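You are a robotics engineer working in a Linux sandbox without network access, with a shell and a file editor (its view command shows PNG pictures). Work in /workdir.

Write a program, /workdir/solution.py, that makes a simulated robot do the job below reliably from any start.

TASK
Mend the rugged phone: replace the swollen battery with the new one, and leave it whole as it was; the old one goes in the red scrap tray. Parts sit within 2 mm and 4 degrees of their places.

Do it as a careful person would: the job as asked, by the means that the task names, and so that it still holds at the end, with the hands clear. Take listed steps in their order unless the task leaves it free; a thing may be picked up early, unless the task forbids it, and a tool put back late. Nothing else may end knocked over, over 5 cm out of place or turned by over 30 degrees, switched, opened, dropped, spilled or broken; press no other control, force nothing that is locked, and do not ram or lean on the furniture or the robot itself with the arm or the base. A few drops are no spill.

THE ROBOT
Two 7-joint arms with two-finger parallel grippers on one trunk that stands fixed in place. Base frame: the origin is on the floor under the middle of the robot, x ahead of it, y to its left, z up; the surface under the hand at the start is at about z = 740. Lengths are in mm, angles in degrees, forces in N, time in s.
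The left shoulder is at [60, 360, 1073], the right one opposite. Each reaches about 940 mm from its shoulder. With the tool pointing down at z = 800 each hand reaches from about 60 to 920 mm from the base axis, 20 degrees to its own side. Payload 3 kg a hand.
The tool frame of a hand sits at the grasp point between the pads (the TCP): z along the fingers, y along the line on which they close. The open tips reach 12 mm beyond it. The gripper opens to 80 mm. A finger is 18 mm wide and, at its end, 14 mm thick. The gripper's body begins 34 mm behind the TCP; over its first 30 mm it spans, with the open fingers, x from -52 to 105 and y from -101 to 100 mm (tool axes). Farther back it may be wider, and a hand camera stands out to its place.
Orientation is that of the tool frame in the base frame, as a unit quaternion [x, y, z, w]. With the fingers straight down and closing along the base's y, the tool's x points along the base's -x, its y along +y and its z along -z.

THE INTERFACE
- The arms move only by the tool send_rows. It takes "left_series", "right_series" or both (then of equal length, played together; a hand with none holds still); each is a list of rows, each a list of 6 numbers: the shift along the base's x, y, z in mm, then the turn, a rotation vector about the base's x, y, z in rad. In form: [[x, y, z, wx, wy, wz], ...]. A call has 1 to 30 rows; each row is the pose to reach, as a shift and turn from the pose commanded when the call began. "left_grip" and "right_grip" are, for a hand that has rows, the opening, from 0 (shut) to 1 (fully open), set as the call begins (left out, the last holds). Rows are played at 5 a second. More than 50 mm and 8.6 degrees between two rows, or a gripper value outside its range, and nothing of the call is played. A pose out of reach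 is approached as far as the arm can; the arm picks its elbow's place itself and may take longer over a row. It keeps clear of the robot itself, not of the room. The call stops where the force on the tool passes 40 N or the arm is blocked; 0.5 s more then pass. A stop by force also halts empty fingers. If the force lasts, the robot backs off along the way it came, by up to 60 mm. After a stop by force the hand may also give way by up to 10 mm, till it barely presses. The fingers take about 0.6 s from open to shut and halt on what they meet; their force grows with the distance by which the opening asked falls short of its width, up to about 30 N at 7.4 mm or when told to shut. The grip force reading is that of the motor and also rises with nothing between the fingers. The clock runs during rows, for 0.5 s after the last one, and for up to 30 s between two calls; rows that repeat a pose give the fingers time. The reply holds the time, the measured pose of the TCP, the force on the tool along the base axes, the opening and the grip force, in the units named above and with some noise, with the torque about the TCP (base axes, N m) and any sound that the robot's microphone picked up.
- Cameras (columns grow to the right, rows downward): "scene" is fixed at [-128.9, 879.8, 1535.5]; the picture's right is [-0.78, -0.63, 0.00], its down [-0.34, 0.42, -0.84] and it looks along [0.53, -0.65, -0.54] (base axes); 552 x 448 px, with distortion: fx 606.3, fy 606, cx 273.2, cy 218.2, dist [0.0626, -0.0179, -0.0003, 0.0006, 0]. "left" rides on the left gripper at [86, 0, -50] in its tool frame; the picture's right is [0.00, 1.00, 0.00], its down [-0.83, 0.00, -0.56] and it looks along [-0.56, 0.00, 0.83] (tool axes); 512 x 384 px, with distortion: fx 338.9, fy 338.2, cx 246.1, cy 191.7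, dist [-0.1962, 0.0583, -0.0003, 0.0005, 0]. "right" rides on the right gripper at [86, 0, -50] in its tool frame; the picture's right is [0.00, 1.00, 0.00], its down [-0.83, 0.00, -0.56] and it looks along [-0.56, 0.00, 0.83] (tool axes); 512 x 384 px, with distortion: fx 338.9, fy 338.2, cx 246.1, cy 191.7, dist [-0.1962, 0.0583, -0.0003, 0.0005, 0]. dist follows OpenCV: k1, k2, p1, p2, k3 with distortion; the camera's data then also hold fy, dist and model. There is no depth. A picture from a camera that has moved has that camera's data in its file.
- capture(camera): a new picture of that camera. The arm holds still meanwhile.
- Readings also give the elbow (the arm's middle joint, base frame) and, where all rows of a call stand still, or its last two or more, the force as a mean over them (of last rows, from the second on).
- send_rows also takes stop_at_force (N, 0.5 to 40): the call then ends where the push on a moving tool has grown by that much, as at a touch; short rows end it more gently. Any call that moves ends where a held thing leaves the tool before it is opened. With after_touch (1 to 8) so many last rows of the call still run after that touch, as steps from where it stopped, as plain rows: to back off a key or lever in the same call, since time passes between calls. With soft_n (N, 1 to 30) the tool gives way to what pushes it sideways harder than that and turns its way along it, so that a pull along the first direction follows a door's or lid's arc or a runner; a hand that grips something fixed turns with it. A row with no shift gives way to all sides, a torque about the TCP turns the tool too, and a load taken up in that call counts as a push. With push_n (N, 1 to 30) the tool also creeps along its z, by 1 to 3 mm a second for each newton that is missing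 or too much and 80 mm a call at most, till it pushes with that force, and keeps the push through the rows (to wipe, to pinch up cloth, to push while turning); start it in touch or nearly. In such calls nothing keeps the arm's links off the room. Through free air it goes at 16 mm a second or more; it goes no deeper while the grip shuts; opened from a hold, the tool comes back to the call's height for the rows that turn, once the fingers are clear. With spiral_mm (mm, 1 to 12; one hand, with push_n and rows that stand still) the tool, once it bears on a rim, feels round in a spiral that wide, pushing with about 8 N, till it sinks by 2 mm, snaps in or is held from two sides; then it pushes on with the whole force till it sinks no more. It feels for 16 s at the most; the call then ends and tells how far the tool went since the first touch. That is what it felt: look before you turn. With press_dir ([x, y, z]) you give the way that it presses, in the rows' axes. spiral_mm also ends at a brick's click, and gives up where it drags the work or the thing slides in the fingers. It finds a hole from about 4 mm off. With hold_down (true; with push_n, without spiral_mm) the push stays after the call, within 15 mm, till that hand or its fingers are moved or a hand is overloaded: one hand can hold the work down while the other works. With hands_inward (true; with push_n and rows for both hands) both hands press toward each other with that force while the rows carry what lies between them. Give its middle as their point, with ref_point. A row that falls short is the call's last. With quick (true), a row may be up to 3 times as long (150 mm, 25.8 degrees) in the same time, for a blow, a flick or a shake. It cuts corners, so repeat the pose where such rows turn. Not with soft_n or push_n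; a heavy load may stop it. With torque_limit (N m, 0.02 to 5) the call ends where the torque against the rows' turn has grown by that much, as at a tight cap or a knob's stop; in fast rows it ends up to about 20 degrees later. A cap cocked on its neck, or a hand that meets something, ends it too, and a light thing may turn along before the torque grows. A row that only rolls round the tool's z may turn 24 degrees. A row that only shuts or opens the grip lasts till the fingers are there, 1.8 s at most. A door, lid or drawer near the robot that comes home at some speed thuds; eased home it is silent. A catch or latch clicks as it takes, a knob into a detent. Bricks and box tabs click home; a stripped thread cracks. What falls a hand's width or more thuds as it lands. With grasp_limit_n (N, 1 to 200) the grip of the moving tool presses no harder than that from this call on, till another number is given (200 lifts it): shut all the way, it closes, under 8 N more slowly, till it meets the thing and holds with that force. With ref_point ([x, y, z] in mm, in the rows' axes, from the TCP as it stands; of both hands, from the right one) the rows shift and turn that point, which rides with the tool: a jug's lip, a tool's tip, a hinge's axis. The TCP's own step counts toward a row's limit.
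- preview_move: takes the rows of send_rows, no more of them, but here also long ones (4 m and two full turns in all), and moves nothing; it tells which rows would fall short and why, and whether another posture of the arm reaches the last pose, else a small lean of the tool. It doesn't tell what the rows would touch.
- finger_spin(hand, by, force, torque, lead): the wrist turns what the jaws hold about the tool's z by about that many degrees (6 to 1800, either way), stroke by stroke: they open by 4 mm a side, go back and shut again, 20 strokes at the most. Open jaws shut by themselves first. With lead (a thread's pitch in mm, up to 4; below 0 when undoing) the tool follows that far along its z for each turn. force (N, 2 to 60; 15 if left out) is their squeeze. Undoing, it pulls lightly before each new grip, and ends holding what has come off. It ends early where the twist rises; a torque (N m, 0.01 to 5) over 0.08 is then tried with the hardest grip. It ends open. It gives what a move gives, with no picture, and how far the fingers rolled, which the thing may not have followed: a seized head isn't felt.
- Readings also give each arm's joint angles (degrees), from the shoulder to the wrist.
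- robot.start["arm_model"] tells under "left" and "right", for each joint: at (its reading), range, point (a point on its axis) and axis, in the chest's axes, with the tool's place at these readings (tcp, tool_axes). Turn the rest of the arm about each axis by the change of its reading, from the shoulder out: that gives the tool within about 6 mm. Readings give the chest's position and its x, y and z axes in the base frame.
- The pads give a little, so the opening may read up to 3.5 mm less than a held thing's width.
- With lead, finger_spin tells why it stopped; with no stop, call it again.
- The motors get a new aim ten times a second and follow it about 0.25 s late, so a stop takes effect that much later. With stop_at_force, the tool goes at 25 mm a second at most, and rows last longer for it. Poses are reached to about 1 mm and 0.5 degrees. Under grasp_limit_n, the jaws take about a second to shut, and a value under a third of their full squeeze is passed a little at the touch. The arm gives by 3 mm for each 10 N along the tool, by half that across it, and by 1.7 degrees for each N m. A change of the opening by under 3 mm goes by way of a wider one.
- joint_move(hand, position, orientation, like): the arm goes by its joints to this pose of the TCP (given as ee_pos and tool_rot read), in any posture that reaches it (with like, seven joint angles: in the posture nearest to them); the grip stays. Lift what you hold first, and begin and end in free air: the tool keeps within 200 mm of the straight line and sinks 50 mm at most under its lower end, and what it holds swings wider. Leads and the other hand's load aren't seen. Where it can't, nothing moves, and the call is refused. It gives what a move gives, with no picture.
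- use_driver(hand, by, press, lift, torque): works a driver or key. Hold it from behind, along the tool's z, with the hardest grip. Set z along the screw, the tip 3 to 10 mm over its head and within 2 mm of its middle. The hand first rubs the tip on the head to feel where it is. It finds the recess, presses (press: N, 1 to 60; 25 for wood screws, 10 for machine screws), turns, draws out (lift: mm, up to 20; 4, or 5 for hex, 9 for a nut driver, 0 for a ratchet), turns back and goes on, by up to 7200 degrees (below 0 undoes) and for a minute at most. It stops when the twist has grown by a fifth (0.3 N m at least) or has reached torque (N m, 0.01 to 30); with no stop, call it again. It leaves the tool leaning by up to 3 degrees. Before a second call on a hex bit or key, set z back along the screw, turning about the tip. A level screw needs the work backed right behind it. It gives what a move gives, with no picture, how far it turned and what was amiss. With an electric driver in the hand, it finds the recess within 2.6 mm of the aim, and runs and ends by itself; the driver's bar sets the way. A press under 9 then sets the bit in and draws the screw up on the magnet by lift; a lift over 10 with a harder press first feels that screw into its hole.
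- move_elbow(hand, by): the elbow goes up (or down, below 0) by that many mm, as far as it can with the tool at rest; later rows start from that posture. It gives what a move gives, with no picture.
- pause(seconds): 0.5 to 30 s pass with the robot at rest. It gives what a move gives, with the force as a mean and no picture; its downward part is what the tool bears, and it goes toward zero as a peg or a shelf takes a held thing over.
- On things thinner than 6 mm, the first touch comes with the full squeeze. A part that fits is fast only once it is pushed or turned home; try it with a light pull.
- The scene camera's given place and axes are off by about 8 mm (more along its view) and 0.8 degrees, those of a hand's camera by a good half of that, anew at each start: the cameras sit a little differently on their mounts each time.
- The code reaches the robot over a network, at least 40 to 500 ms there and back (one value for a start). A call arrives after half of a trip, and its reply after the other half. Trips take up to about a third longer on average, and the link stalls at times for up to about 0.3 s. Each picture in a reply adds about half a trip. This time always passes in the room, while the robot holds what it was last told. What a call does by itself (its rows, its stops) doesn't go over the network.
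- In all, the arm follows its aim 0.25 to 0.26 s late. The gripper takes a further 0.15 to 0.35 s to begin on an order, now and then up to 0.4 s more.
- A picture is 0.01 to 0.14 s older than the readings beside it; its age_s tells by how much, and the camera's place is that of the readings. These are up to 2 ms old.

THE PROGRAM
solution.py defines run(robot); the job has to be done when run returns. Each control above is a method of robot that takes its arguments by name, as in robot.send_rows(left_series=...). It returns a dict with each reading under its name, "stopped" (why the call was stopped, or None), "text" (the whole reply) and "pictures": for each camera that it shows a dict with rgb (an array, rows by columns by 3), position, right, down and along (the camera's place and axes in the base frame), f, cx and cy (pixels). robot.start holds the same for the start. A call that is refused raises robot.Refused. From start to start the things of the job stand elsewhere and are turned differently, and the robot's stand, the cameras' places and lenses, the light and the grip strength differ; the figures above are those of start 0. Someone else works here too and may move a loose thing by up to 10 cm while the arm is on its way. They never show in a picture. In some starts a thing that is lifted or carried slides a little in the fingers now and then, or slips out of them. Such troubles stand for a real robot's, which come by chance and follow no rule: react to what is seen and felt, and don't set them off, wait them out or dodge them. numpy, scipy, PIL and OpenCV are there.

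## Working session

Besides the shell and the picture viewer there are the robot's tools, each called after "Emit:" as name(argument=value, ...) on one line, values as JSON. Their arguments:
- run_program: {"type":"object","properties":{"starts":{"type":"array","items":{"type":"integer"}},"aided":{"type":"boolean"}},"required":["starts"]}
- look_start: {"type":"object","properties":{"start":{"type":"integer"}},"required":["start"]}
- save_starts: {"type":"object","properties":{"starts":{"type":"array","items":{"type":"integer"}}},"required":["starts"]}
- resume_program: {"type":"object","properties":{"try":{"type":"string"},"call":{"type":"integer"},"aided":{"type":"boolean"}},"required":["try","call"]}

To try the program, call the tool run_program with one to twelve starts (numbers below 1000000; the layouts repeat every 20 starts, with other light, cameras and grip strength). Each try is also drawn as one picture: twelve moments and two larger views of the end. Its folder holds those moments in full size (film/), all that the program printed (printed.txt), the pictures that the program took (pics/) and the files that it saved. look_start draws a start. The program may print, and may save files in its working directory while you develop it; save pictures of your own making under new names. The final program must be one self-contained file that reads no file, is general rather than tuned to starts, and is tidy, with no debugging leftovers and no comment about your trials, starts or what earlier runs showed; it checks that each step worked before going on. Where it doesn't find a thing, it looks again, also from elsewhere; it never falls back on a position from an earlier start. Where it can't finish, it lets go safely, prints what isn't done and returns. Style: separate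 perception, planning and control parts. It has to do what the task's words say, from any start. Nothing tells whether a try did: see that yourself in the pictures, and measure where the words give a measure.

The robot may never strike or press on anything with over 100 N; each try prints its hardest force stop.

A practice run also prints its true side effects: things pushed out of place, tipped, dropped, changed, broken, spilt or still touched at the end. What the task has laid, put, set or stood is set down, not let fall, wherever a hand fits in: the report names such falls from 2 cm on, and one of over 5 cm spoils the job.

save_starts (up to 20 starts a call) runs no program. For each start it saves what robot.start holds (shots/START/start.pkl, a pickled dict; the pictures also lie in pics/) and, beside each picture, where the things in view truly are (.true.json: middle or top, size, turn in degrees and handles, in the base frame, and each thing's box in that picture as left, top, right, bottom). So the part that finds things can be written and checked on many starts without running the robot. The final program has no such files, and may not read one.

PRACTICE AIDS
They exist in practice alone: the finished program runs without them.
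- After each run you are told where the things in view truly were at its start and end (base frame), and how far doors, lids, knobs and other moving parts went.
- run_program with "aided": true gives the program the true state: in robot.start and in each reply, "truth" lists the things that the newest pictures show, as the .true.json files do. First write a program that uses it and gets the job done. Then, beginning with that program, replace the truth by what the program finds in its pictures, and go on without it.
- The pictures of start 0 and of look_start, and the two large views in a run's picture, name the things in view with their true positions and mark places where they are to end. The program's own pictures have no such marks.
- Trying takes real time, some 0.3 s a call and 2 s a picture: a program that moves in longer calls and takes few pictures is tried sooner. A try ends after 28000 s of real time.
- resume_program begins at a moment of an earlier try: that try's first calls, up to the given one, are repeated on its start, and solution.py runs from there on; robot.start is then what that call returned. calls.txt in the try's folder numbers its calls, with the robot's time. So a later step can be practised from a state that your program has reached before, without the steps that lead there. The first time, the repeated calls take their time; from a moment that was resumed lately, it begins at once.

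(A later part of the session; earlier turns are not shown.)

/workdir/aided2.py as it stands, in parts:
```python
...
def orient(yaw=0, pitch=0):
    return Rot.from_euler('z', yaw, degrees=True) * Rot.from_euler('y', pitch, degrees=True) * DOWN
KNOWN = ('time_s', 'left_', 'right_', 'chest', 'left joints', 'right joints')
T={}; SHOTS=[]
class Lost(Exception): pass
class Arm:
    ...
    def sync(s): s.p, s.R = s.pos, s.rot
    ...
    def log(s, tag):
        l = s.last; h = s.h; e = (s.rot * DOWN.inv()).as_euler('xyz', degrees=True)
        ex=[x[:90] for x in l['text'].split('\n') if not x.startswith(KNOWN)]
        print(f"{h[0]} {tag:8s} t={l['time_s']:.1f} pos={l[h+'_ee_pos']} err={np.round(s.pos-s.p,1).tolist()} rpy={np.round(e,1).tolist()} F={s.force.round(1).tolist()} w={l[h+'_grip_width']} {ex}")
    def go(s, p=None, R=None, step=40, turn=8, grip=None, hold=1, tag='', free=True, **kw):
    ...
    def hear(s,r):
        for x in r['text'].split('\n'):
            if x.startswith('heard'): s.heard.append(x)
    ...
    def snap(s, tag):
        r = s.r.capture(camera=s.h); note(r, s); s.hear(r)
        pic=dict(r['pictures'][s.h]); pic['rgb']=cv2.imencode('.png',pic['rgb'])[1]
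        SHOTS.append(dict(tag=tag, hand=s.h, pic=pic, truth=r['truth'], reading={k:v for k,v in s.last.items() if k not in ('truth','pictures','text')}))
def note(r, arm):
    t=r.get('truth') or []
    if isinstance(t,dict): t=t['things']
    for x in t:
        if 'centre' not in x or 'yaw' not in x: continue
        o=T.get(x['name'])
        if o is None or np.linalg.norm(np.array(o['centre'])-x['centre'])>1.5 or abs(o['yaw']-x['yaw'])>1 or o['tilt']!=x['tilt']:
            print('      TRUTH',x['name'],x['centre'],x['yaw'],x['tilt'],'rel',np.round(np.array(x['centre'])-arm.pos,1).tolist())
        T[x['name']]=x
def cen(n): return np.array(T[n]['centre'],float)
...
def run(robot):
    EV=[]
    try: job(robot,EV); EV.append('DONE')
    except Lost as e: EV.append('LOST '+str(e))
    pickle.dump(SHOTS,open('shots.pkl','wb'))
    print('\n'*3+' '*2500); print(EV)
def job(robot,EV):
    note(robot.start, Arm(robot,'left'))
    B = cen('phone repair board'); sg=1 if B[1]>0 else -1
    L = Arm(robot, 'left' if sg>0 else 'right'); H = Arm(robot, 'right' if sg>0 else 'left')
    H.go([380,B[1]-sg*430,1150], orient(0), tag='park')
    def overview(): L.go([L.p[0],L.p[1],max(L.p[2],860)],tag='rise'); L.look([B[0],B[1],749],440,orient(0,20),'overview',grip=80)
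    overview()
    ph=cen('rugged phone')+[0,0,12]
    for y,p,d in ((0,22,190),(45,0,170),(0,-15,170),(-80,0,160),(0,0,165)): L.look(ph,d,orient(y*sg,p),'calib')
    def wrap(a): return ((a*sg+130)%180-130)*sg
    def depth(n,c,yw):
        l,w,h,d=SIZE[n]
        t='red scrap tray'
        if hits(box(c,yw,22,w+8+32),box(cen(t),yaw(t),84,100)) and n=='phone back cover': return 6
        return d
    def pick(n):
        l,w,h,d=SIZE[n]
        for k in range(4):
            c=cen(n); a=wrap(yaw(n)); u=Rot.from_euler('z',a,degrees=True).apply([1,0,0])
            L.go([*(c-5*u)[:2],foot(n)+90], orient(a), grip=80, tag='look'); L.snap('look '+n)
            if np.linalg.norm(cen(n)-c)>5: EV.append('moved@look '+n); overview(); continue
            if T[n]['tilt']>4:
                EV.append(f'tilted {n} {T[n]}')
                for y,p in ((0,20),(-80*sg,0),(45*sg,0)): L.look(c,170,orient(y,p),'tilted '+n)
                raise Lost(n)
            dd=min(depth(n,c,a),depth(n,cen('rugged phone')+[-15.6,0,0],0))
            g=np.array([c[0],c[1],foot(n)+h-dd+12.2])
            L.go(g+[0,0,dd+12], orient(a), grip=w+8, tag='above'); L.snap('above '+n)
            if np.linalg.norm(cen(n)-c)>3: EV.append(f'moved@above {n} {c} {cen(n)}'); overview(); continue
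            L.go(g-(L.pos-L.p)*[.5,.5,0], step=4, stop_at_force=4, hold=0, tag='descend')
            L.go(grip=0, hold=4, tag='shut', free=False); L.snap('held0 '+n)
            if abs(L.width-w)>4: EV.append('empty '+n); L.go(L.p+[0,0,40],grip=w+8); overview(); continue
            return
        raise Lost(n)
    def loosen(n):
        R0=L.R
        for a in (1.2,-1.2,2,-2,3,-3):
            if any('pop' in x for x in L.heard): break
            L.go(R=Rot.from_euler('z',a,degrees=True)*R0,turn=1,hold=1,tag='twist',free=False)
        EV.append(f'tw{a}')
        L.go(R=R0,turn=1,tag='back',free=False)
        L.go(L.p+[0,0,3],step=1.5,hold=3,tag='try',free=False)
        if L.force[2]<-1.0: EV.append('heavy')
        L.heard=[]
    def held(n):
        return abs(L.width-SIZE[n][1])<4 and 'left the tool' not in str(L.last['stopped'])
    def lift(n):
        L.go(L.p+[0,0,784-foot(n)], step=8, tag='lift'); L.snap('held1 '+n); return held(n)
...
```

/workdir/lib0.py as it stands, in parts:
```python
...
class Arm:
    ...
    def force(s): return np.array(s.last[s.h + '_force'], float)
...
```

```bash
cd /workdir && for s in 3 4 9; do echo == $s; grep -E -A22 "^. descend" runs/013_start$s/printed.txt | cut -c1-190 | head -20; done; echo ==1;  grep -n -E "TRUTH|park|heard|lean|reach" runs/013_start1/printed.txt | cut -c1-200 | head -60
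```

```text
== 3
r descend  t=24.2 pos=[516.8, -24.9, 778.3] err=[-0.1, 0.2, 0.1] rpy=[0.0, 0.0, 0.2] F=[1.3, 0.5, -0.6] w=66.1 []
r shut     t=26.2 pos=[516.7, -25.0, 778.3] err=[-0.2, 0.1, 0.1] rpy=[-0.1, 0.0, 0.2] F=[0.0, 0.0, 0.1] w=57.1 []
r twist    t=27.5 pos=[516.7, -25.0, 778.2] err=[-0.2, 0.1, 0.0] rpy=[-0.1, 0.0, 1.3] F=[-0.4, -0.5, -0.5] w=57.1 ['heard: pop']
r back     t=28.7 pos=[516.8, -25.1, 778.3] err=[-0.1, -0.1, 0.1] rpy=[-0.1, 0.0, 0.3] F=[0.4, -0.3, 0.2] w=57.1 ['heard: snap']
r try      t=30.2 pos=[517.1, -24.8, 780.3] err=[0.2, 0.2, -0.9] rpy=[-0.1, 0.1, 0.2] F=[-0.0, -0.3, -1.7] w=57.1 []
      TRUTH phone back cover [517.0, -25.0, 773.0] -90.0 0 rel [-0.1, -0.2, -7.3]
      TRUTH rugged phone [533.0, -25.0, 768.0] -90.0 0 rel [15.9, -0.2, -12.3]
r lift     t=31.6 pos=[517.0, -25.0, 799.2] err=[0.1, 0.1, 0.0] rpy=[-0.1, 0.1, 0.1] F=[-0.8, 0.6, -1.6] w=57.1 []
      TRUTH phone back cover [518.0, -25.0, 792.0] -90.0 0 rel [1.0, 0.0, -7.2]
      TRUTH rugged phone [534.0, -25.0, 787.0] -90.0 0 rel [17.0, 0.0, -12.2]
r carry    t=33.6 pos=[563.6, -135.5, 799.3] err=[0.6, -0.5, 0.1] rpy=[-0.1, 0.0, 0.1] F=[-0.1, -0.1, -1.1] w=57.1 []
      TRUTH phone back cover [564.0, -135.0, 792.0] -90.0 0 rel [0.4, 0.5, -7.3]
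      TRUTH rugged phone [580.0, -135.0, 787.0] -90.0 0 rel [16.4, 0.5, -12.3]
r down     t=36.0 pos=[563.8, -136.1, 774.5] err=[0.8, -1.1, 16.3] rpy=[-0.1, 0.1, 0.2] F=[-0.1, -0.3, -2.0] w=57.1 ['stopped in row 9 (right hand): the force on the tool changed by as much 
      TRUTH phone back cover [564.0, -136.0, 767.0] -90.0 0 rel [0.2, 0.1, -7.5]
      TRUTH rugged phone [580.0, -136.0, 762.0] -90.0 0 rel [16.2, 0.1, -12.5]
r open     t=37.8 pos=[563.0, -135.3, 774.5] err=[0.0, -0.3, 0.0] rpy=[-0.1, 0.1, 0.2] F=[0.2, 0.1, -0.6] w=66.0 []
r up       t=38.9 pos=[563.1, -135.0, 799.6] err=[0.1, 0.0, 0.1] rpy=[-0.1, 0.0, 0.2] F=[0.7, -0.4, -0.1] w=66.0 []
r up       t=40.1 pos=[562.9, -134.5, 855.0] err=[-0.1, 0.5, 0.5] rpy=[-0.1, 0.0, 0.1] F=[0.6, 0.0, 0.3] w=80.2 []
r look     t=41.2 pos=[564.6, -134.8, 852.3] err=[-0.4, 0.2, 0.3] rpy=[-0.1, 0.0, 0.2] F=[-0.2, 0.4, -0.2] w=80.2 []
== 4
r descend  t=29.3 pos=[467.9, -25.7, 778.5] err=[0.2, -0.1, 0.3] rpy=[0.1, -0.0, 0.1] F=[0.2, -0.4, 0.6] w=66.2 []
r shut     t=31.5 pos=[467.8, -25.5, 778.6] err=[0.2, 0.1, 0.4] rpy=[0.2, -0.0, 0.1] F=[-0.0, 0.0, 0.2] w=57.4 []
r twist    t=33.4 pos=[467.4, -25.1, 779.7] err=[-0.2, 0.5, 1.5] rpy=[0.2, -0.0, 1.3] F=[-0.1, -0.6, 0.7] w=57.4 ['heard: pop']
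r back     t=34.8 pos=[468.3, -24.8, 778.6] err=[0.7, 0.8, 0.4] rpy=[0.2, -0.0, 0.2] F=[-0.2, 1.0, -0.1] w=57.4 ['heard: snap']
r try      t=36.5 pos=[467.7, -25.0, 781.0] err=[0.1, 0.6, -0.2] rpy=[0.2, -0.0, 0.1] F=[-0.1, 0.1, -1.9] w=57.4 []
      TRUTH phone back cover [467.0, -25.0, 773.0] -90.0 0 rel [-0.7, 0.0, -8.0]
      TRUTH rugged phone [483.0, -25.0, 768.0] -90.0 0 rel [15.3, 0.0, -13.0]
r lift     t=38.1 pos=[467.5, -24.8, 800.0] err=[-0.1, 0.8, 0.8] rpy=[0.2, 0.1, 0.1] F=[-0.4, -0.2, -1.3] w=57.4 []
      TRUTH phone back cover [467.0, -25.0, 793.0] -90.0 0 rel [-0.5, -0.2, -7.0]
      TRUTH rugged phone [483.0, -25.0, 787.0] -90.0 0 rel [15.5, -0.2, -13.0]
r carry    t=40.6 pos=[512.3, -134.9, 800.1] err=[-0.7, 0.1, 0.9] rpy=[0.2, -0.0, 0.1] F=[0.3, -0.5, -3.2] w=57.4 []
      TRUTH phone back cover [512.0, -135.0, 793.0] -90.0 0 rel [-0.3, -0.1, -7.1]
      TRUTH rugged phone [528.0, -135.0, 787.0] -90.0 0 rel [15.7, -0.1, -13.1]
r down     t=43.6 pos=[513.5, -135.3, 774.4] err=[0.5, -0.3, 17.2] rpy=[0.2, -0.0, 0.1] F=[-0.4, -0.4, 0.5] w=57.4 ['stopped in row 9 (right hand): the force on the tool changed by as much a
      TRUTH phone back cover [513.0, -135.0, 767.0] -90.0 0 rel [-0.5, 0.3, -7.4]
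      TRUTH rugged phone [529.0, -135.0, 762.0] -90.0 0 rel [15.5, 0.3, -12.4]
r open     t=45.6 pos=[513.0, -134.5, 774.6] err=[0.0, 0.5, 0.2] rpy=[0.2, -0.0, 0.1] F=[0.1, -0.0, 0.2] w=66.4 []
r up       t=47.0 pos=[512.9, -135.2, 799.6] err=[-0.1, -0.2, 0.2] rpy=[0.2, -0.0, 0.1] F=[0.1, -0.4, -0.5] w=66.4 []
r up       t=48.4 pos=[513.2, -134.7, 853.5] err=[0.2, 0.3, -0.9] rpy=[0.2, -0.0, 0.1] F=[-0.4, -0.6, -1.0] w=80.2 []
r look     t=50.1 pos=[514.0, -134.3, 851.0] err=[0.0, 0.7, -1.0] rpy=[0.2, -0.0, 0.1] F=[-0.2, 0.0, -0.3] w=80.2 []
== 9
l descend  t=29.4 pos=[516.4, 123.3, 777.1] err=[-0.6, -1.7, -1.1] rpy=[-0.1, -0.1, -0.1] F=[-0.2, -0.6, -0.8] w=66.0 []
l shut     t=31.6 pos=[516.3, 124.0, 776.6] err=[-0.7, -1.0, -1.6] rpy=[0.0, -0.1, -0.1] F=[0.0, 0.6, 0.2] w=57.1 []
l twist    t=33.4 pos=[516.8, 123.8, 776.7] err=[-0.2, -1.2, -1.5] rpy=[0.1, -0.1, 0.7] F=[-2.8, -0.9, -0.1] w=57.1 ['heard: pop']
l back     t=34.7 pos=[516.7, 124.5, 776.6] err=[-0.3, -0.5, -1.6] rpy=[0.1, -0.1, 0.3] F=[-0.3, 1.0, -0.8] w=57.1 ['heard: snap']
l try      t=36.5 pos=[516.8, 124.2, 778.2] err=[-0.2, -0.8, -3.0] rpy=[0.1, 0.3, 0.3] F=[-1.4, 1.3, -3.2] w=57.1 []
      TRUTH phone back cover [518.0, 124.0, 773.0] -89.0 0 rel [1.2, -0.2, -5.2]
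      TRUTH rugged phone [534.0, 124.0, 767.0] -90.0 0 rel [17.2, -0.2, -11.2]
l lift     t=38.1 pos=[517.0, 123.5, 799.0] err=[0.0, -1.5, -1.2] rpy=[0.1, -0.0, 0.2] F=[-0.2, -0.7, -3.4] w=57.1 []
      TRUTH phone back cover [518.0, 124.0, 793.0] -90.0 0 rel [1.0, 0.5, -6.0]
      TRUTH rugged phone [534.0, 123.0, 788.0] -90.0 0 rel [17.0, -0.5, -11.0]
l carry    t=40.7 pos=[444.0, 15.9, 799.3] err=[1.0, 0.9, -0.9] rpy=[0.1, 0.0, -0.2] F=[0.0, 0.5, -1.7] w=57.1 []
      TRUTH phone back cover [445.0, 16.0, 794.0] -90.0 0 rel [1.0, 0.1, -5.3]
      TRUTH rugged phone [461.0, 16.0, 788.0] -91.0 0 rel [17.0, 0.1, -11.3]
l down     t=43.8 pos=[443.2, 15.2, 772.6] err=[0.2, 0.2, 15.4] rpy=[0.1, -0.1, -0.2] F=[0.2, 0.7, -1.7] w=57.1 ['stopped in row 9 (left hand): the force on the tool changed by as much as wa
      TRUTH phone back cover [444.0, 15.0, 767.0] -90.0 0 rel [0.8, -0.2, -5.6]
      TRUTH rugged phone [460.0, 15.0, 762.0] -91.0 0 rel [16.8, -0.2, -10.6]
l open     t=45.7 pos=[443.2, 15.2, 772.6] err=[0.2, 0.2, 0.0] rpy=[0.1, -0.1, -0.2] F=[-0.1, 0.0, 0.1] w=66.2 []
l up       t=47.1 pos=[443.0, 15.3, 796.7] err=[0.0, 0.3, -0.9] rpy=[0.1, -0.1, -0.2] F=[1.0, -0.8, 0.2] w=66.2 []
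l up       t=48.4 pos=[442.7, 11.5, 851.4] err=[-0.3, -3.5, -1.2] rpy=[0.1, -0.1, -0.2] F=[-0.1, 0.4, 0.6] w=80.1 []
l look     t=49.9 pos=[446.0, 16.9, 852.5] err=[1.0, 1.9, 0.5] rpy=[0.1, -0.1, -0.2] F=[0.2, -0.9, 0.3] w=80.1 []
==1
1:      TRUTH new battery [403.0, 45.0, 762.0] -90.0 0 rel [-235.8, -74.6, -258.9]
2:      TRUTH phone back cover [467.0, -75.0, 771.0] -90.0 0 rel [-171.8, -194.6, -249.9]
3:      TRUTH rugged phone leaflet [773.0, -88.0, 873.0] -97.0 0 rel [134.2, -207.6, -147.9]
4:      TRUTH red scrap tray [401.0, -210.0, 760.0] -90.0 0 rel [-237.8, -329.6, -260.9]
5:      TRUTH rugged phone [483.0, -75.0, 766.0] -90.0 0 rel [-155.8, -194.6, -254.9]
6:      TRUTH phone repair board [473.0, -75.0, 750.0] -90.0 0 rel [-165.8, -194.6, -270.9]
7:l park     t=2.9 pos=[379.8, 354.7, 1150.7] err=[-0.2, -0.3, 0.7] rpy=[-0.1, -0.1, 0.0] F=[-0.5, -0.2, -0.6] w=80.0 []
19:r shut     t=28.7 pos=[466.8, -73.0, 779.7] err=[0.0, -0.9, 0.3] rpy=[-0.3, -0.1, 0.0] F=[0.2, -2.0, 0.5] w=57.2 ['heard: pop']
20:      TRUTH phone back cover [467.0, -73.0, 771.0] -90.0 0 rel [0.2, 0.0, -8.7]
23:      TRUTH phone back cover [467.0, -73.0, 774.0] -90.0 0 rel [0.2, -0.2, -7.9]
24:      TRUTH rugged phone [483.0, -74.0, 766.0] -90.0 1 rel [16.2, -1.2, -15.9]
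26:      TRUTH phone back cover [468.0, -72.0, 785.0] -90.0 1 rel [0.8, 0.4, -14.8]
27:      TRUTH rugged phone [483.0, -74.0, 766.0] -90.0 0 rel [15.8, -1.6, -33.8]
29:      TRUTH new battery [425.0, 36.0, 762.0] -89.0 0 rel [-90.2, 221.2, -37.4]
30:      TRUTH phone back cover [515.0, -185.0, 784.0] -90.0 1 rel [-0.2, 0.2, -15.4]
31:      TRUTH red scrap tray [426.0, -219.0, 760.0] -90.0 0 rel [-89.2, -33.8, -39.4]
32:      TRUTH rugged phone [508.0, -83.0, 766.0] -89.0 0 rel [-7.2, 102.2, -33.4]
33:      TRUTH phone repair board [497.0, -83.0, 750.0] -89.0 0 rel [-18.2, 102.2, -49.4]
34:      TRUTH inner seal lid [492.0, -84.0, 770.0] -89.0 0 rel [-23.2, 101.2, -29.4]
36:      TRUTH phone back cover [515.0, -185.0, 778.0] -90.0 3 rel [0.3, 0.4, -14.9]
38:      TRUTH phone back cover [516.0, -186.0, 767.0] -90.0 13 rel [1.3, -0.7, -26.0]
45:r shut     t=50.4 pos=[493.0, -85.0, 779.4] err=[0.8, -0.9, 1.2] rpy=[0.0, 0.0, 1.1] F=[-0.4, 1.7, -0.1] w=45.4 ['heard: pop']
48:      TRUTH inner seal lid [492.0, -85.0, 772.0] -89.0 0 rel [-0.4, -0.2, -9.5]
50:      TRUTH inner seal lid [493.0, -86.0, 791.0] -89.0 0 rel [-0.1, 0.0, -9.2]
51:      TRUTH swollen battery [492.0, -84.0, 769.0] -89.0 0 rel [-1.1, 2.0, -31.2]
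53:      TRUTH inner seal lid [503.0, 15.0, 791.0] -90.0 0 rel [-0.2, 0.1, -9.0]
55:      TRUTH inner seal lid [503.0, 14.0, 755.0] -90.0 0 rel [-0.3, -0.3, -9.3]
66:      TRUTH swollen battery [492.0, -85.0, 789.0] -89.0 0 rel [0.4, 0.1, -9.8]
68:      TRUTH phone back cover [510.0, -236.0, 768.0] -57.0 12 rel [83.9, -15.1, -29.9]
69:      TRUTH swollen battery [426.0, -221.0, 788.0] -90.0 0 rel [-0.1, -0.1, -9.9]
70:      TRUTH red scrap tray [423.0, -225.0, 760.0] -90.0 0 rel [-3.1, -4.1, -37.9]
72:      TRUTH swollen battery [423.0, -227.0, 788.0] -90.0 0 rel [0.0, 0.1, -9.8]
74:      TRUTH phone back cover [512.0, -236.0, 768.0] -57.0 12 rel [88.1, -9.9, 0.4]
75:      TRUTH swollen battery [424.0, -226.0, 758.0] -90.0 0 rel [0.1, 0.1, -9.6]
85:      TRUTH new battery [426.0, 36.0, 788.0] -89.0 0 rel [0.4, 0.1, -10.2]
87:      TRUTH new battery [494.0, -84.0, 788.0] -90.0 0 rel [0.3, -0.2, -10.1]
89:      TRUTH new battery [493.0, -85.0, 780.0] -90.0 0 rel [0.0, -0.3, -9.9]
91:      TRUTH new battery [493.0, -85.0, 775.0] -90.0 0 rel [0.2, -0.4, -10.8]
93:      TRUTH new battery [492.0, -84.0, 774.0] -90.0 0 rel [-0.2, -0.1, -10.0]
95:      TRUTH new battery [492.0, -84.0, 769.0] -90.0 0 rel [-0.2, -0.1, -9.8]
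105:      TRUTH inner seal lid [503.0, 15.0, 791.0] -90.0 0 rel [-0.5, -0.3, -7.4]
107:      TRUTH inner seal lid [492.0, -85.0, 790.0] -90.0 0 rel [-0.6, 0.6, -7.4]
109:      TRUTH inner seal lid [493.0, -84.0, 781.0] -90.0 0 rel [0.1, 0.2, -7.0]
111:      TRUTH inner seal lid [493.0, -84.0, 776.0] -90.0 0 rel [0.4, 0.2, -7.8]
115:      TRUTH inner seal lid [491.0, -85.0, 771.0] -89.0 1 rel [-0.6, -0.2, -7.8]
117:      TRUTH inner seal lid [492.0, -84.0, 771.0] -88.0 0 rel [0.7, 1.1, -7.5]
121:r press    t=150.7 pos=[491.9, -84.3, 787.8] err=[-0.5, -0.3, -1.6] rpy=[0.5, -0.5, 1.0] F=[-4.2, -3.0, 14.8] w=0.0 ['heard: snap']
133:['tw1.2', 'tw1.2', 'tray moved [ 426. -219.] [ 423. -225.  760.]', 'phone off', 'new e=[-0.3  0.1] [-0.3  0.1 -0.3]', 'phone off', 'inn e=[ 0.2 -0.4] [-0.1 -0.2  3.4]', 'spiral [-1.  -0.8  0.9]', 
```

```bash
cd /workdir && for s in 0 6 12; do echo == $s; grep -v "^ *$" runs/013_start$s/printed.txt | tail -22 | cut -c1-210; done
```

```text
== 0
l lift     t=180.4 pos=[503.6, 184.3, 798.8] err=[0.3, -1.1, 0.6] rpy=[-0.1, 0.2, -0.3] F=[-0.7, 0.8, -0.4] w=57.2 []
      TRUTH phone back cover [503.0, 184.0, 791.0] -90.0 0 rel [-0.6, -0.3, -7.8]
l carry    t=182.7 pos=[468.8, 74.5, 798.9] err=[0.5, -0.5, 0.7] rpy=[-0.1, 0.2, -0.3] F=[0.1, -0.6, 0.0] w=57.2 []
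      TRUTH phone back cover [468.0, 75.0, 791.0] -90.0 0 rel [-0.8, 0.5, -7.9]
l hover    t=184.6 pos=[467.2, 74.7, 790.9] err=[0.4, -0.3, 0.8] rpy=[-0.1, 0.2, -0.3] F=[0.4, -0.5, 0.3] w=57.2 []
      TRUTH phone back cover [467.0, 75.0, 783.0] -90.0 0 rel [-0.2, 0.3, -7.9]
l fine     t=186.8 pos=[467.6, 74.8, 786.6] err=[0.1, -0.4, 1.0] rpy=[-0.1, 0.2, -0.3] F=[-0.3, -1.1, 0.2] w=57.2 []
      TRUTH phone back cover [467.0, 75.0, 779.0] -90.0 0 rel [-0.6, 0.2, -7.6]
l fine     t=188.2 pos=[467.3, 74.7, 785.0] err=[-0.7, -0.6, 0.9] rpy=[-0.1, 0.2, -0.3] F=[-0.4, -0.8, 0.1] w=57.2 []
      TRUTH phone back cover [467.0, 75.0, 777.0] -90.0 0 rel [-0.3, 0.3, -8.0]
l down     t=190.2 pos=[467.5, 74.9, 778.8] err=[-0.5, -0.4, 2.7] rpy=[-0.1, 0.3, -0.3] F=[-0.8, -0.1, -0.8] w=57.2 ['heard: snap', 'stopped in row 6 (left hand): the force on the tool changed by as much as was
      TRUTH phone back cover [467.0, 75.0, 771.0] -90.0 0 rel [-0.5, 0.1, -7.8]
l open     t=192.3 pos=[467.6, 74.7, 779.5] err=[-0.4, -0.6, 0.7] rpy=[-0.1, 0.3, -0.3] F=[0.0, 0.2, -0.3] w=66.2 []
l up       t=193.8 pos=[468.3, 75.1, 804.3] err=[0.3, -0.2, 0.5] rpy=[-0.1, 0.3, -0.2] F=[0.1, -0.6, 0.0] w=66.2 []
l over     t=195.7 pos=[467.8, 74.1, 796.5] err=[0.4, -0.9, 0.3] rpy=[-0.1, 0.3, -0.2] F=[0.1, 0.0, 0.0] w=0.0 []
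l touch    t=197.4 pos=[467.8, 74.7, 790.4] err=[0.4, -0.3, 4.2] rpy=[-0.1, 0.3, -0.2] F=[-0.4, 0.1, 1.0] w=0.0 ['stopped in row 5 (left hand): the force on the tool changed by as much as was asked; the c']
l press    t=200.0 pos=[468.2, 74.4, 790.1] err=[0.8, -0.6, -0.3] rpy=[-0.1, 0.1, -0.2] F=[-4.8, 3.4, 15.4] w=0.0 []
l up       t=201.6 pos=[467.5, 74.1, 809.3] err=[-0.7, -0.3, -5.8] rpy=[-0.1, 0.2, -0.2] F=[-0.1, -0.2, 0.2] w=0.0 []
l look     t=202.9 pos=[467.0, 75.1, 852.0] err=[-1.0, 1.1, 0.0] rpy=[-0.2, 0.1, -0.2] F=[0.0, 0.5, -0.1] w=79.7 []
l rise     t=204.4 pos=[467.6, 74.5, 859.8] err=[-0.4, 0.5, -0.2] rpy=[-0.2, 0.1, -0.2] F=[-0.6, -0.4, 0.2] w=79.7 []
l overview t=206.8 pos=[430.4, 76.3, 1099.5] err=[0.2, 1.3, -0.0] rpy=[-0.2, 20.0, -0.0] F=[-1.1, 0.1, 0.3] w=79.7 []
['tw-1.2', 'tw-1.2', 'new e=[ 0.2 -0.2] [ 0.3 -0.2  5.1]', 'spiral [-0.8 -0.9  0. ]', 'inn e=[ 0.6 -0.5] [ 0.1 -0.6  0.7]', "['heard: snap']", 'pho e=[-1.  -0.3] [-0.8 -0.1 -0.3]', '[]', 'DONE']
== 6
l shut     t=144.2 pos=[602.9, 184.4, 769.1] err=[-0.1, -1.2, -0.1] rpy=[0.0, 0.1, 0.0] F=[-0.1, 0.3, -0.2] w=56.9 []
l lift     t=146.0 pos=[602.7, 184.5, 804.5] err=[-0.2, -1.1, 0.3] rpy=[0.0, 0.2, 0.0] F=[-0.2, 0.4, -0.1] w=56.9 []
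      TRUTH phone back cover [602.0, 184.0, 792.0] -90.0 0 rel [-0.7, -0.5, -12.5]
l carry    t=147.8 pos=[567.1, 73.2, 804.2] err=[-0.2, -1.8, 0.0] rpy=[0.0, 0.1, 0.0] F=[-0.8, 0.2, -0.2] w=56.9 []
      TRUTH phone back cover [567.0, 73.0, 791.0] -90.0 0 rel [-0.1, -0.2, -13.2]
l hover    t=149.3 pos=[565.5, 73.8, 795.9] err=[-0.3, -1.2, 0.8] rpy=[0.0, 0.1, 0.0] F=[0.0, -0.1, 0.0] w=56.9 []
      TRUTH phone back cover [565.0, 74.0, 783.0] -90.0 0 rel [-0.5, 0.2, -12.9]
l fine     t=151.0 pos=[567.1, 74.9, 791.3] err=[0.1, -0.9, 0.7] rpy=[0.0, 0.1, 0.0] F=[-0.2, -0.2, -0.7] w=56.9 []
      TRUTH phone back cover [567.0, 75.0, 778.0] -90.0 0 rel [-0.1, 0.1, -13.3]
l fine     t=152.1 pos=[567.2, 75.0, 790.3] err=[0.1, -0.9, 1.2] rpy=[0.0, 0.1, 0.0] F=[-0.1, -0.3, 0.1] w=56.9 []
l down     t=153.8 pos=[567.4, 74.9, 785.1] err=[0.3, -1.0, 4.0] rpy=[0.0, 0.1, 0.0] F=[-0.5, 0.0, 0.4] w=56.9 ['stopped in row 6 (left hand): the force on the tool changed by as much as was asked; the c']
      TRUTH phone back cover [567.0, 75.0, 772.0] -90.0 0 rel [-0.4, 0.1, -13.1]
l open     t=155.7 pos=[567.4, 74.9, 785.1] err=[0.3, -1.0, 0.0] rpy=[0.0, 0.1, 0.0] F=[0.0, -0.4, 0.4] w=65.9 []
l up       t=156.8 pos=[567.2, 74.8, 809.6] err=[0.1, -1.1, -0.5] rpy=[-0.1, 0.1, -0.0] F=[0.4, 0.9, -0.2] w=65.9 []
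l over     t=158.5 pos=[567.4, 74.3, 795.7] err=[0.0, -0.7, -0.5] rpy=[0.0, 0.3, 0.0] F=[0.1, -0.3, -0.2] w=0.1 []
l touch    t=159.9 pos=[567.7, 74.1, 791.5] err=[0.3, -0.9, 5.3] rpy=[0.0, 0.3, 0.0] F=[0.2, 0.1, 2.1] w=0.1 ['stopped in row 4 (left hand): the force on the tool changed by as much as was asked; the c']
l press    t=162.3 pos=[568.2, 73.9, 790.8] err=[0.8, -1.1, -0.7] rpy=[0.0, 0.1, 0.0] F=[-5.2, 2.9, 14.5] w=0.1 ['heard: snap']
l up       t=163.6 pos=[567.5, 73.7, 807.6] err=[-0.7, -0.2, -8.2] rpy=[0.0, 0.3, 0.0] F=[0.0, -0.3, 0.3] w=0.1 ['heard: pop']
l look     t=164.8 pos=[567.8, 75.1, 851.8] err=[-0.2, 0.1, -0.2] rpy=[-0.1, -0.3, 0.0] F=[-0.5, -0.8, -0.1] w=79.8 []
l rise     t=165.9 pos=[568.8, 75.1, 859.2] err=[0.8, 0.1, -0.8] rpy=[-0.1, -0.3, 0.0] F=[-0.1, 0.2, 1.0] w=79.8 []
l overview t=168.0 pos=[529.4, 75.7, 1101.1] err=[-0.8, 0.7, 1.6] rpy=[-0.2, 19.9, 0.1] F=[-0.2, 1.0, 0.5] w=79.8 []
['tw-1.2', 'tw-1.2', 'new e=[0.1 0.8] [-0.2  0.5  4.2]', 'spiral [-1.5 -0.3 -0.2]', 'inn e=[0.  0.3] [0.2 0.  1.5]', "['heard: snap']", 'pho e=[-0.1  0. ] [ 0.1 -0.1  1. ]', "['heard: snap', 'heard: pop']", 'DO
== 12
l shut     t=167.6 pos=[501.9, 233.8, 763.0] err=[0.2, 1.2, -0.2] rpy=[-0.1, -0.0, -0.1] F=[-0.1, 0.0, -0.1] w=57.1 []
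l lift     t=169.6 pos=[500.6, 232.9, 798.7] err=[-1.1, 0.3, 0.5] rpy=[-0.1, -0.0, -0.1] F=[-0.6, 0.3, -0.2] w=57.1 []
      TRUTH phone back cover [501.0, 233.0, 792.0] -90.0 0 rel [0.4, 0.1, -6.7]
l carry    t=171.5 pos=[466.2, 123.7, 797.5] err=[-1.1, -1.3, -0.7] rpy=[-0.1, -0.0, -0.1] F=[0.1, 0.3, -0.4] w=57.1 []
      TRUTH phone back cover [466.0, 124.0, 791.0] -90.0 0 rel [-0.2, 0.3, -6.5]
l hover    t=173.1 pos=[464.5, 125.1, 789.0] err=[-1.3, 0.1, 0.0] rpy=[-0.1, -0.0, -0.1] F=[0.7, 0.0, -0.3] w=57.1 []
      TRUTH phone back cover [465.0, 125.0, 782.0] -90.0 0 rel [0.5, -0.1, -7.0]
l fine     t=174.8 pos=[467.7, 125.0, 784.1] err=[-0.1, 0.1, -0.4] rpy=[-0.1, -0.0, -0.1] F=[0.3, 0.0, -0.1] w=57.1 []
      TRUTH phone back cover [468.0, 125.0, 777.0] -90.0 0 rel [0.3, 0.0, -7.1]
l fine     t=176.0 pos=[467.5, 124.9, 783.2] err=[0.0, -0.0, 0.2] rpy=[-0.1, -0.0, -0.1] F=[-0.5, 0.0, 0.0] w=57.1 []
l down     t=177.7 pos=[467.3, 125.0, 778.9] err=[-0.2, 0.1, 3.9] rpy=[-0.1, -0.0, -0.1] F=[0.6, 0.1, 1.0] w=57.1 ['stopped in row 5 (left hand): the force on the tool changed by as much as was asked; the c']
      TRUTH phone back cover [467.0, 125.0, 772.0] -90.0 0 rel [-0.3, 0.0, -6.9]
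l open     t=179.7 pos=[467.3, 125.0, 778.9] err=[-0.2, 0.1, 0.0] rpy=[-0.1, -0.0, -0.1] F=[-0.0, 0.2, 0.1] w=66.1 []
l up       t=180.8 pos=[467.1, 126.1, 803.9] err=[-0.4, 1.2, 0.0] rpy=[-0.1, -0.0, -0.1] F=[0.5, -0.7, -0.3] w=66.1 []
l over     t=182.5 pos=[466.8, 125.3, 796.0] err=[-0.6, 0.3, -0.2] rpy=[-0.1, 0.1, -0.1] F=[0.2, -0.1, -0.0] w=0.0 []
l touch    t=184.1 pos=[467.1, 124.3, 791.6] err=[-0.3, -0.7, 5.4] rpy=[-0.1, 0.1, -0.1] F=[-0.6, 0.8, 1.0] w=0.0 ['stopped in row 5 (left hand): the force on the tool changed by as much as was asked; the c']
l press    t=186.5 pos=[467.3, 124.4, 790.8] err=[-0.1, -0.6, -0.8] rpy=[-0.2, -0.1, -0.1] F=[-3.3, 1.5, 14.6] w=0.0 ['heard: snap']
l up       t=187.9 pos=[467.0, 126.1, 810.4] err=[-0.3, 1.7, -5.4] rpy=[-0.1, 0.0, 0.0] F=[0.0, -0.1, 0.5] w=0.0 ['heard: pop']
l look     t=189.1 pos=[467.1, 123.3, 851.2] err=[-0.9, -1.7, -0.8] rpy=[0.1, 0.1, 0.0] F=[0.0, -0.2, 0.2] w=79.8 []
l rise     t=190.2 pos=[468.5, 124.0, 859.9] err=[0.5, -1.0, -0.1] rpy=[0.1, 0.1, 0.0] F=[1.1, 0.7, 0.4] w=79.8 []
l overview t=192.4 pos=[428.5, 121.2, 1100.2] err=[-1.7, -3.8, 0.7] rpy=[0.1, 20.1, 0.1] F=[-0.7, 1.1, 0.2] w=79.8 []
['tw-1.2', 'tw1.2', 'new e=[-0.1 -0.4] [-0.4 -0.5  4. ]', 'spiral [-0.  -1.1 -0.2]', 'inn e=[-0.1 -0.6] [ 0.4 -0.6  4.6]', 'spiral [-1.5  0.3  1.5]', "['heard: snap']", 'pho e=[ 0.2 -0.1] [-0.   0.   0.9]', "['
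```

```bash
cd /workdir && python - <<'EOF'
src=open('aided2.py').read()
head=src[:src.index('def job(robot,EV):')].replace("print('\\n'*3+' '*2500); print(EV)","print('\\n'.join(EV))")
head=head.replace('''        print(f"{h[0]} {tag:8s}''','''        LOG.append(f"{h[0]} {tag:8s}''').replace("print('      TRUTH',x['name'],x['centre'],x['yaw'],x['tilt'],'rel',np.round(np.array(x['centre'])-arm.pos,1).tolist())","LOG.append(f\"      TRUTH {x['name']} {x['centre']} {x['yaw']} {x['tilt']} rel {np.round(np.array(x['centre'])-arm.pos,1).tolist()}\")")
head=head.replace("T={}; SHOTS=[]","T={}; SHOTS=[]; LOG=[]").replace("    pickle.dump(SHOTS","    open('log.txt','w').write('\\n'.join(LOG))\n    pickle.dump(SHOTS")
open('head2.py','w').write(head)
job='''
def job(robot,EV):
    note(robot.start, Arm(robot,'left'))
    B = cen('phone repair board'); sg=1 if B[1]>0 else -1
    L = Arm(robot, 'left' if sg>0 else 'right'); H = Arm(robot, 'right' if sg>0 else 'left')
    H.go([380,B[1]-sg*430,1150], orient(0), tag='park')
    n='phone back cover'; w=58
    c=cen(n); L.go([c[0]-5,c[1],855],orient(),tag='look'); L.snap('x')
    def rows(rs,tag,**kw):
        L.last=robot.send_rows(**{L.h+'_series':[[float(x) for x in r] for r in rs]},**kw); L.log(tag); L.hear(L.last); note(L.last,L)
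    def H_():
        h=''.join(x[7:] .replace('snap','S').replace('pop','P').replace(', ','') for x in L.heard); L.heard=[]; return h or '-'
    for k in range(8):
        v=k%4
        c=cen(n); g=np.array([c[0],c[1],778.2])
        L.go(g+[0,0,22],orient(),grip=66,tag='above'); L.go(g-(L.pos-L.p)*[.5,.5,0], step=4, stop_at_force=4, hold=0, tag='descend')
        L.go(grip=0, hold=4, tag='shut', free=False); s=f'v{v} shut {H_()}'
        p0=L.pos; a=np.radians(1.3)
        rows([[0,0,.4,0,0,a/2],[0,0,.9,0,0,a],[0,0,1.5,0,0,a],[0,0,2.3,0,0,a/2]]+[[0,0,3,0,0,0]]*4,'wiggle'); L.p=L.p+[0,0,3]
        s+=f' wig {H_()} Fz={L.force[2]:.1f}'
        if abs(L.width-58)>4: EV.append(s+' slipped'); return
        L.go(L.p+[0,0,-7],step=1.5,stop_at_force=2,hold=0,tag='down'); s+=f' down {H_()} dz={L.pos[2]-p0[2]:.1f}'
        if v==0:
            L.go(hold=6,push_n=14,tag='press',free=False); s+=f' F={L.force.round(1)} {H_()}'
            L.go(hold=5,push_n=2,tag='ease',free=False); s+=f' F={L.force.round(1)} {H_()}'; L.sync()
        if v==3:
            L.go(L.p+[0,0,-9],step=1.5,stop_at_force=12,hold=0,tag='press'); s+=f' F={L.force.round(1)} {H_()}'
        L.go(grip=66, hold=3, tag='open',free=False); L.go(L.p+[0,0,22], step=12, hold=0, tag='up'); s+=f' open {H_()}'
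        if v in (1,2):
            L.go([c[0],c[1],796],grip=0,hold=2,tag='over')
            if v==1:
                L.go(L.p+[0,0,-10],step=2,stop_at_force=2,hold=0,tag='touch')
                L.go(hold=8,push_n=14,soft_n=1,tag='press',free=False); s+=f' F={L.force.round(1)} {H_()}'
                L.go(hold=8,push_n=1,soft_n=1,tag='ease',free=False); s+=f' F={L.force.round(1)} {H_()}'; L.sync()
            else:
                rows([[0,0,-1.5*i,0,0,0] for i in range(1,11)]+[[0,0,-15+2*i,0,0,0] for i in range(1,5)],'tap',stop_at_force=12,after_touch=4); L.sync(); s+=f' tap z={L.pos[2]} {H_()}'
            L.go(L.p+[0,0,12],step=3,hold=0,tag='up'); s+=f' up {H_()}'
        L.go([c[0],c[1],802],grip=66,tag='above'); s+=f' {H_()} z={cen(n)[2]} ph={cen("rugged phone")[:2]}'
        EV.append(s)
'''
open('exp10.py','w').write(head+job)
EOF
cp exp10.py solution.py
```

```text
(no output)
```

Emit:
run_program(starts=[12,6,4,9], aided=true)

```text
start 12: the program ran to its end; ended at 145 s after 89 calls; force stops 0; side effects: none; picture: runs/014_start12/film.png
truly, at the start (base frame, mm): new battery middle [403.0, 245.0, 762.0], turned -90.0 degrees; phone back cover middle [467.0, 125.0, 771.0], turned -90.0 degrees; scrap red top [401.0, -10.0, 753.0], turned -90.0 degrees; rugged phone middle [483.0, 125.0, 766.0], turned -90.0 degrees; red scrap tray middle [401.0, -10.0, 760.0], turned -90.0 degrees; phone repair board middle [473.0, 125.0, 750.0], turned -90.0 degrees; red staff t-shirt middle [402.0, 631.0, 782.0]; rugged phone leaflet middle [773.0, 280.0, 873.0], turned -86.0 degrees
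truly, at the end (base frame, mm): new battery middle [403.0, 245.0, 762.0], turned -90.0 degrees; phone back cover middle [467.0, 126.0, 771.0], turned -90.0 degrees; scrap red top [401.0, -9.0, 753.0], turned -90.0 degrees; rugged phone middle [483.0, 126.0, 766.0], turned -90.0 degrees; phone repair board middle [473.0, 125.0, 750.0], turned -90.0 degrees; red scrap tray middle [401.0, -9.0, 760.0], turned -90.0 degrees; rugged phone leaflet middle [773.0, 280.0, 873.0], turned -86.0 degrees
v0 shut P wig - Fz=0.1 down S dz=0.1 F=[-4.4  2.2 13.2] - F=[-1.3 -0.   2.5] - open - - z=771.0 ph=[483. 126.]
v1 shut - wig P Fz=-0.2 down S dz=0.6 open - F=[-1.1  0.1 13. ] - F=[ 0.1 -0.1  2.6] - up - - z=771.0 ph=[484. 126.]
v2 shut - wig P Fz=-0.7 down - dz=2.4 open - tap z=798.3 S up - - z=771.0 ph=[484. 125.]
v3 shut P wig - Fz=-0.2 down - dz=1.4 F=[-1.1  0.   0.1] S open - - z=771.0 ph=[484. 126.]
v0 shut - wig P Fz=0.1 down S dz=0.0 F=[-5.6 -1.7 13.6] - F=[-0.5 -2.8  2.7] - open - - z=771.0 ph=[484. 126.]
v1 shut - wig P Fz=-0.1 down S dz=0.0 open - F=[-0.8  0.2 12.9] - F=[ 0.1 -0.2  2.4] - up - - z=771.0 ph=[483. 126.]
v2 shut - wig P Fz=-0.1 down S dz=0.1 open - tap z=797.8 - up - - z=771.0 ph=[483. 126.]
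v3 shut - wig P Fz=-0.4 down S dz=0.4 F=[-0.1  0.4 -0.2] - open - - z=771.0 ph=[483. 126.]
DONE

start 6: the program ran to its end; ended at 144 s after 89 calls; force stops 0; side effects: none; picture: runs/014_start6/film.png
truly, at the start (base frame, mm): new battery middle [503.0, 195.0, 762.0], turned -90.0 degrees; phone back cover middle [567.0, 75.0, 771.0], turned -90.0 degrees; scrap red top [557.0, -24.0, 753.0], turned 100.0 degrees; red scrap tray middle [557.0, -24.0, 760.0], turned 100.0 degrees; red staff t-shirt middle [502.0, 581.0, 782.0]; rugged phone middle [583.0, 75.0, 766.0], turned -90.0 degrees; phone repair board middle [573.0, 75.0, 750.0], turned -90.0 degrees; rugged phone leaflet middle [905.0, 54.0, 873.0], turned -87.0 degrees
truly, at the end (base frame, mm): new battery middle [503.0, 195.0, 762.0], turned -90.0 degrees; phone back cover middle [567.0, 75.0, 771.0], turned -90.0 degrees; scrap red top [554.0, -23.0, 753.0], turned 97.0 degrees; rugged phone middle [583.0, 75.0, 766.0], turned -90.0 degrees; phone repair board middle [573.0, 75.0, 750.0], turned -90.0 degrees; red scrap tray middle [554.0, -23.0, 760.0], turned 97.0 degrees; rugged phone leaflet middle [905.0, 54.0, 873.0], turned -87.0 degrees
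v0 shut - wig P Fz=-0.1 down S dz=0.0 F=[-5.5  3.1 13.8] - F=[-1.6  0.6  3.2] - open - - z=771.0 ph=[583.  75.]
v1 shut - wig P Fz=-0.5 down S dz=-0.1 open - F=[-1.3  0.8 12.8] - F=[ 0.4 -0.2  2.1] - up - - z=771.0 ph=[583.  75.]
v2 shut - wig P Fz=-0.1 down S dz=0.3 open - tap z=798.3 - up - - z=771.0 ph=[584.  76.]
v3 shut - wig P Fz=-0.1 down S dz=0.0 F=[0.3 0.3 0.4] - open - - z=771.0 ph=[583.  75.]
v0 shut - wig P Fz=-0.2 down S dz=0.2 F=[-5.9  3.4 13.4] - F=[-1.9  0.8  3.1] - open - - z=771.0 ph=[583.  75.]
v1 shut - wig P Fz=-0.1 down - dz=1.4 open - F=[-1.6  0.9 13.2] S F=[ 0.8 -0.6  2.5] - up - - z=771.0 ph=[583.  75.]
v2 shut - wig P Fz=-0.3 down S dz=0.5 open - tap z=797.9 - up - - z=771.0 ph=[583.  75.]
v3 shut - wig P Fz=-0.2 down S dz=-0.3 F=[-0.2 -0.3 -0.2] - open - - z=771.0 ph=[583.  75.]
DONE

start 4: the program ran to its end; ended at 164 s after 89 calls; force stops 0; side effects: none; picture: runs/014_start4/film.png
truly, at the start (base frame, mm): new battery middle [403.0, 95.0, 762.0], turned -90.0 degrees; phone back cover middle [467.0, -25.0, 771.0], turned -90.0 degrees; scrap red top [401.0, -160.0, 753.0], turned -90.0 degrees; red scrap tray middle [401.0, -160.0, 760.0], turned -90.0 degrees; rugged phone leaflet middle [812.0, -63.0, 873.0], turned -96.0 degrees; rugged phone middle [483.0, -25.0, 766.0], turned -90.0 degrees; phone repair board middle [473.0, -25.0, 750.0], turned -90.0 degrees; red staff t-shirt middle [402.0, 481.0, 782.0]
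truly, at the end (base frame, mm): new battery middle [403.0, 95.0, 762.0], turned -90.0 degrees; phone back cover middle [467.0, -24.0, 771.0], turned -90.0 degrees; scrap red top [401.0, -160.0, 753.0], turned -90.0 degrees; rugged phone middle [483.0, -24.0, 766.0], turned -90.0 degrees; phone repair board middle [473.0, -25.0, 750.0], turned -90.0 degrees; red scrap tray middle [401.0, -160.0, 760.0], turned -90.0 degrees; rugged phone leaflet middle [812.0, -63.0, 873.0], turned -96.0 degrees; red staff t-shirt middle [402.0, 481.0, 782.0]
v0 shut - wig P Fz=-0.2 down S dz=0.1 F=[-3.2 -6.9 13.8] - F=[-0.  -3.6  2.8] - open - - z=771.0 ph=[483. -24.]
v1 shut - wig P Fz=0.1 down S dz=0.4 open - F=[-1.  -1.4 13.1] - F=[0.8 0.5 2.1] - up - - z=771.0 ph=[483. -25.]
v2 shut - wig P Fz=-0.3 down - dz=1.4 open - tap z=796.5 S up - - z=771.0 ph=[483. -24.]
v3 shut - wig P Fz=-0.2 down S dz=0.6 F=[-1.3 -0.7  0.7] - open - - z=771.0 ph=[483. -25.]
v0 shut P wig - Fz=-0.6 down S dz=0.5 F=[-6.8 -2.3 13.2] - F=[-3.5  0.6  2.8] - open - - z=771.0 ph=[484. -24.]
v1 shut - wig - Fz=-1.8 down - dz=-0.3 open - F=[-1.5 -1.  13. ] - F=[0.6 0.7 2. ] - up - - z=771.0 ph=[483. -25.]
v2 shut - wig P Fz=-0.3 down - dz=0.8 open - tap z=799.2 S up - - z=771.0 ph=[483. -25.]
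v3 shut - wig P Fz=-0.2 down S dz=-0.1 F=[0.  0.2 0. ] - open - - z=771.0 ph=[483. -24.]
DONE

start 9: the program ran to its end; ended at 161 s after 89 calls; force stops 0; side effects: none; picture: runs/014_start9/film.png
truly, at the start (base frame, mm): new battery middle [453.0, 245.0, 762.0], turned -90.0 degrees; phone back cover middle [517.0, 125.0, 771.0], turned -90.0 degrees; scrap red top [580.0, 228.0, 753.0], turned -8.0 degrees; red staff t-shirt middle [452.0, 631.0, 782.0]; rugged phone middle [533.0, 125.0, 766.0], turned -90.0 degrees; rugged phone leaflet middle [848.0, 173.0, 873.0], turned -94.0 degrees; phone repair board middle [523.0, 125.0, 750.0], turned -90.0 degrees; red scrap tray middle [580.0, 228.0, 760.0], turned -8.0 degrees
truly, at the end (base frame, mm): new battery middle [453.0, 246.0, 762.0], turned -90.0 degrees; phone back cover middle [517.0, 126.0, 771.0], turned -90.0 degrees; scrap red top [580.0, 229.0, 753.0], turned -8.0 degrees; rugged phone middle [533.0, 126.0, 766.0], turned -90.0 degrees; phone repair board middle [523.0, 126.0, 750.0], turned -90.0 degrees; red scrap tray middle [580.0, 229.0, 760.0], turned -8.0 degrees; rugged phone leaflet middle [848.0, 173.0, 873.0], turned -94.0 degrees
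v0 shut - wig P Fz=-0.6 down S dz=0.0 F=[-4.5  2.6 13.4] - F=[-0.9  0.8  3.2] - open - - z=771.0 ph=[533. 125.]
v1 shut - wig P Fz=-0.1 down S dz=0.0 open - F=[-1.2  0.7 12.7] - F=[ 0.5 -0.3  2.3] - up - - z=771.0 ph=[533. 125.]
v2 shut P wig - Fz=-0.3 down S dz=-0.1 open - tap z=798.3 - up - - z=771.0 ph=[534. 126.]
v3 shut P wig - Fz=-0.2 down S dz=0.8 F=[-0.7 -1.  -0.5] - open - - z=771.0 ph=[534. 126.]
v0 shut - wig P Fz=-0.1 down S dz=0.6 F=[-2.4  0.5 13.6] - F=[ 1.8 -2.2  2.6] - open - - z=771.0 ph=[533. 127.]
v1 shut - wig P Fz=-0.4 down S dz=0.1 open - F=[-2.   0.4 13.1] - F=[ 0.5 -0.4  2.1] - up - - z=771.0 ph=[533. 127.]
v2 shut - wig P Fz=-0.2 down S dz=0.2 open - tap z=798.7 - up - - z=771.0 ph=[533. 127.]
v3 shut - wig P Fz=-0.4 down - dz=1.2 F=[ 1.2  1.4 -0.1] S open - - z=771.0 ph=[533. 126.]
DONE
```

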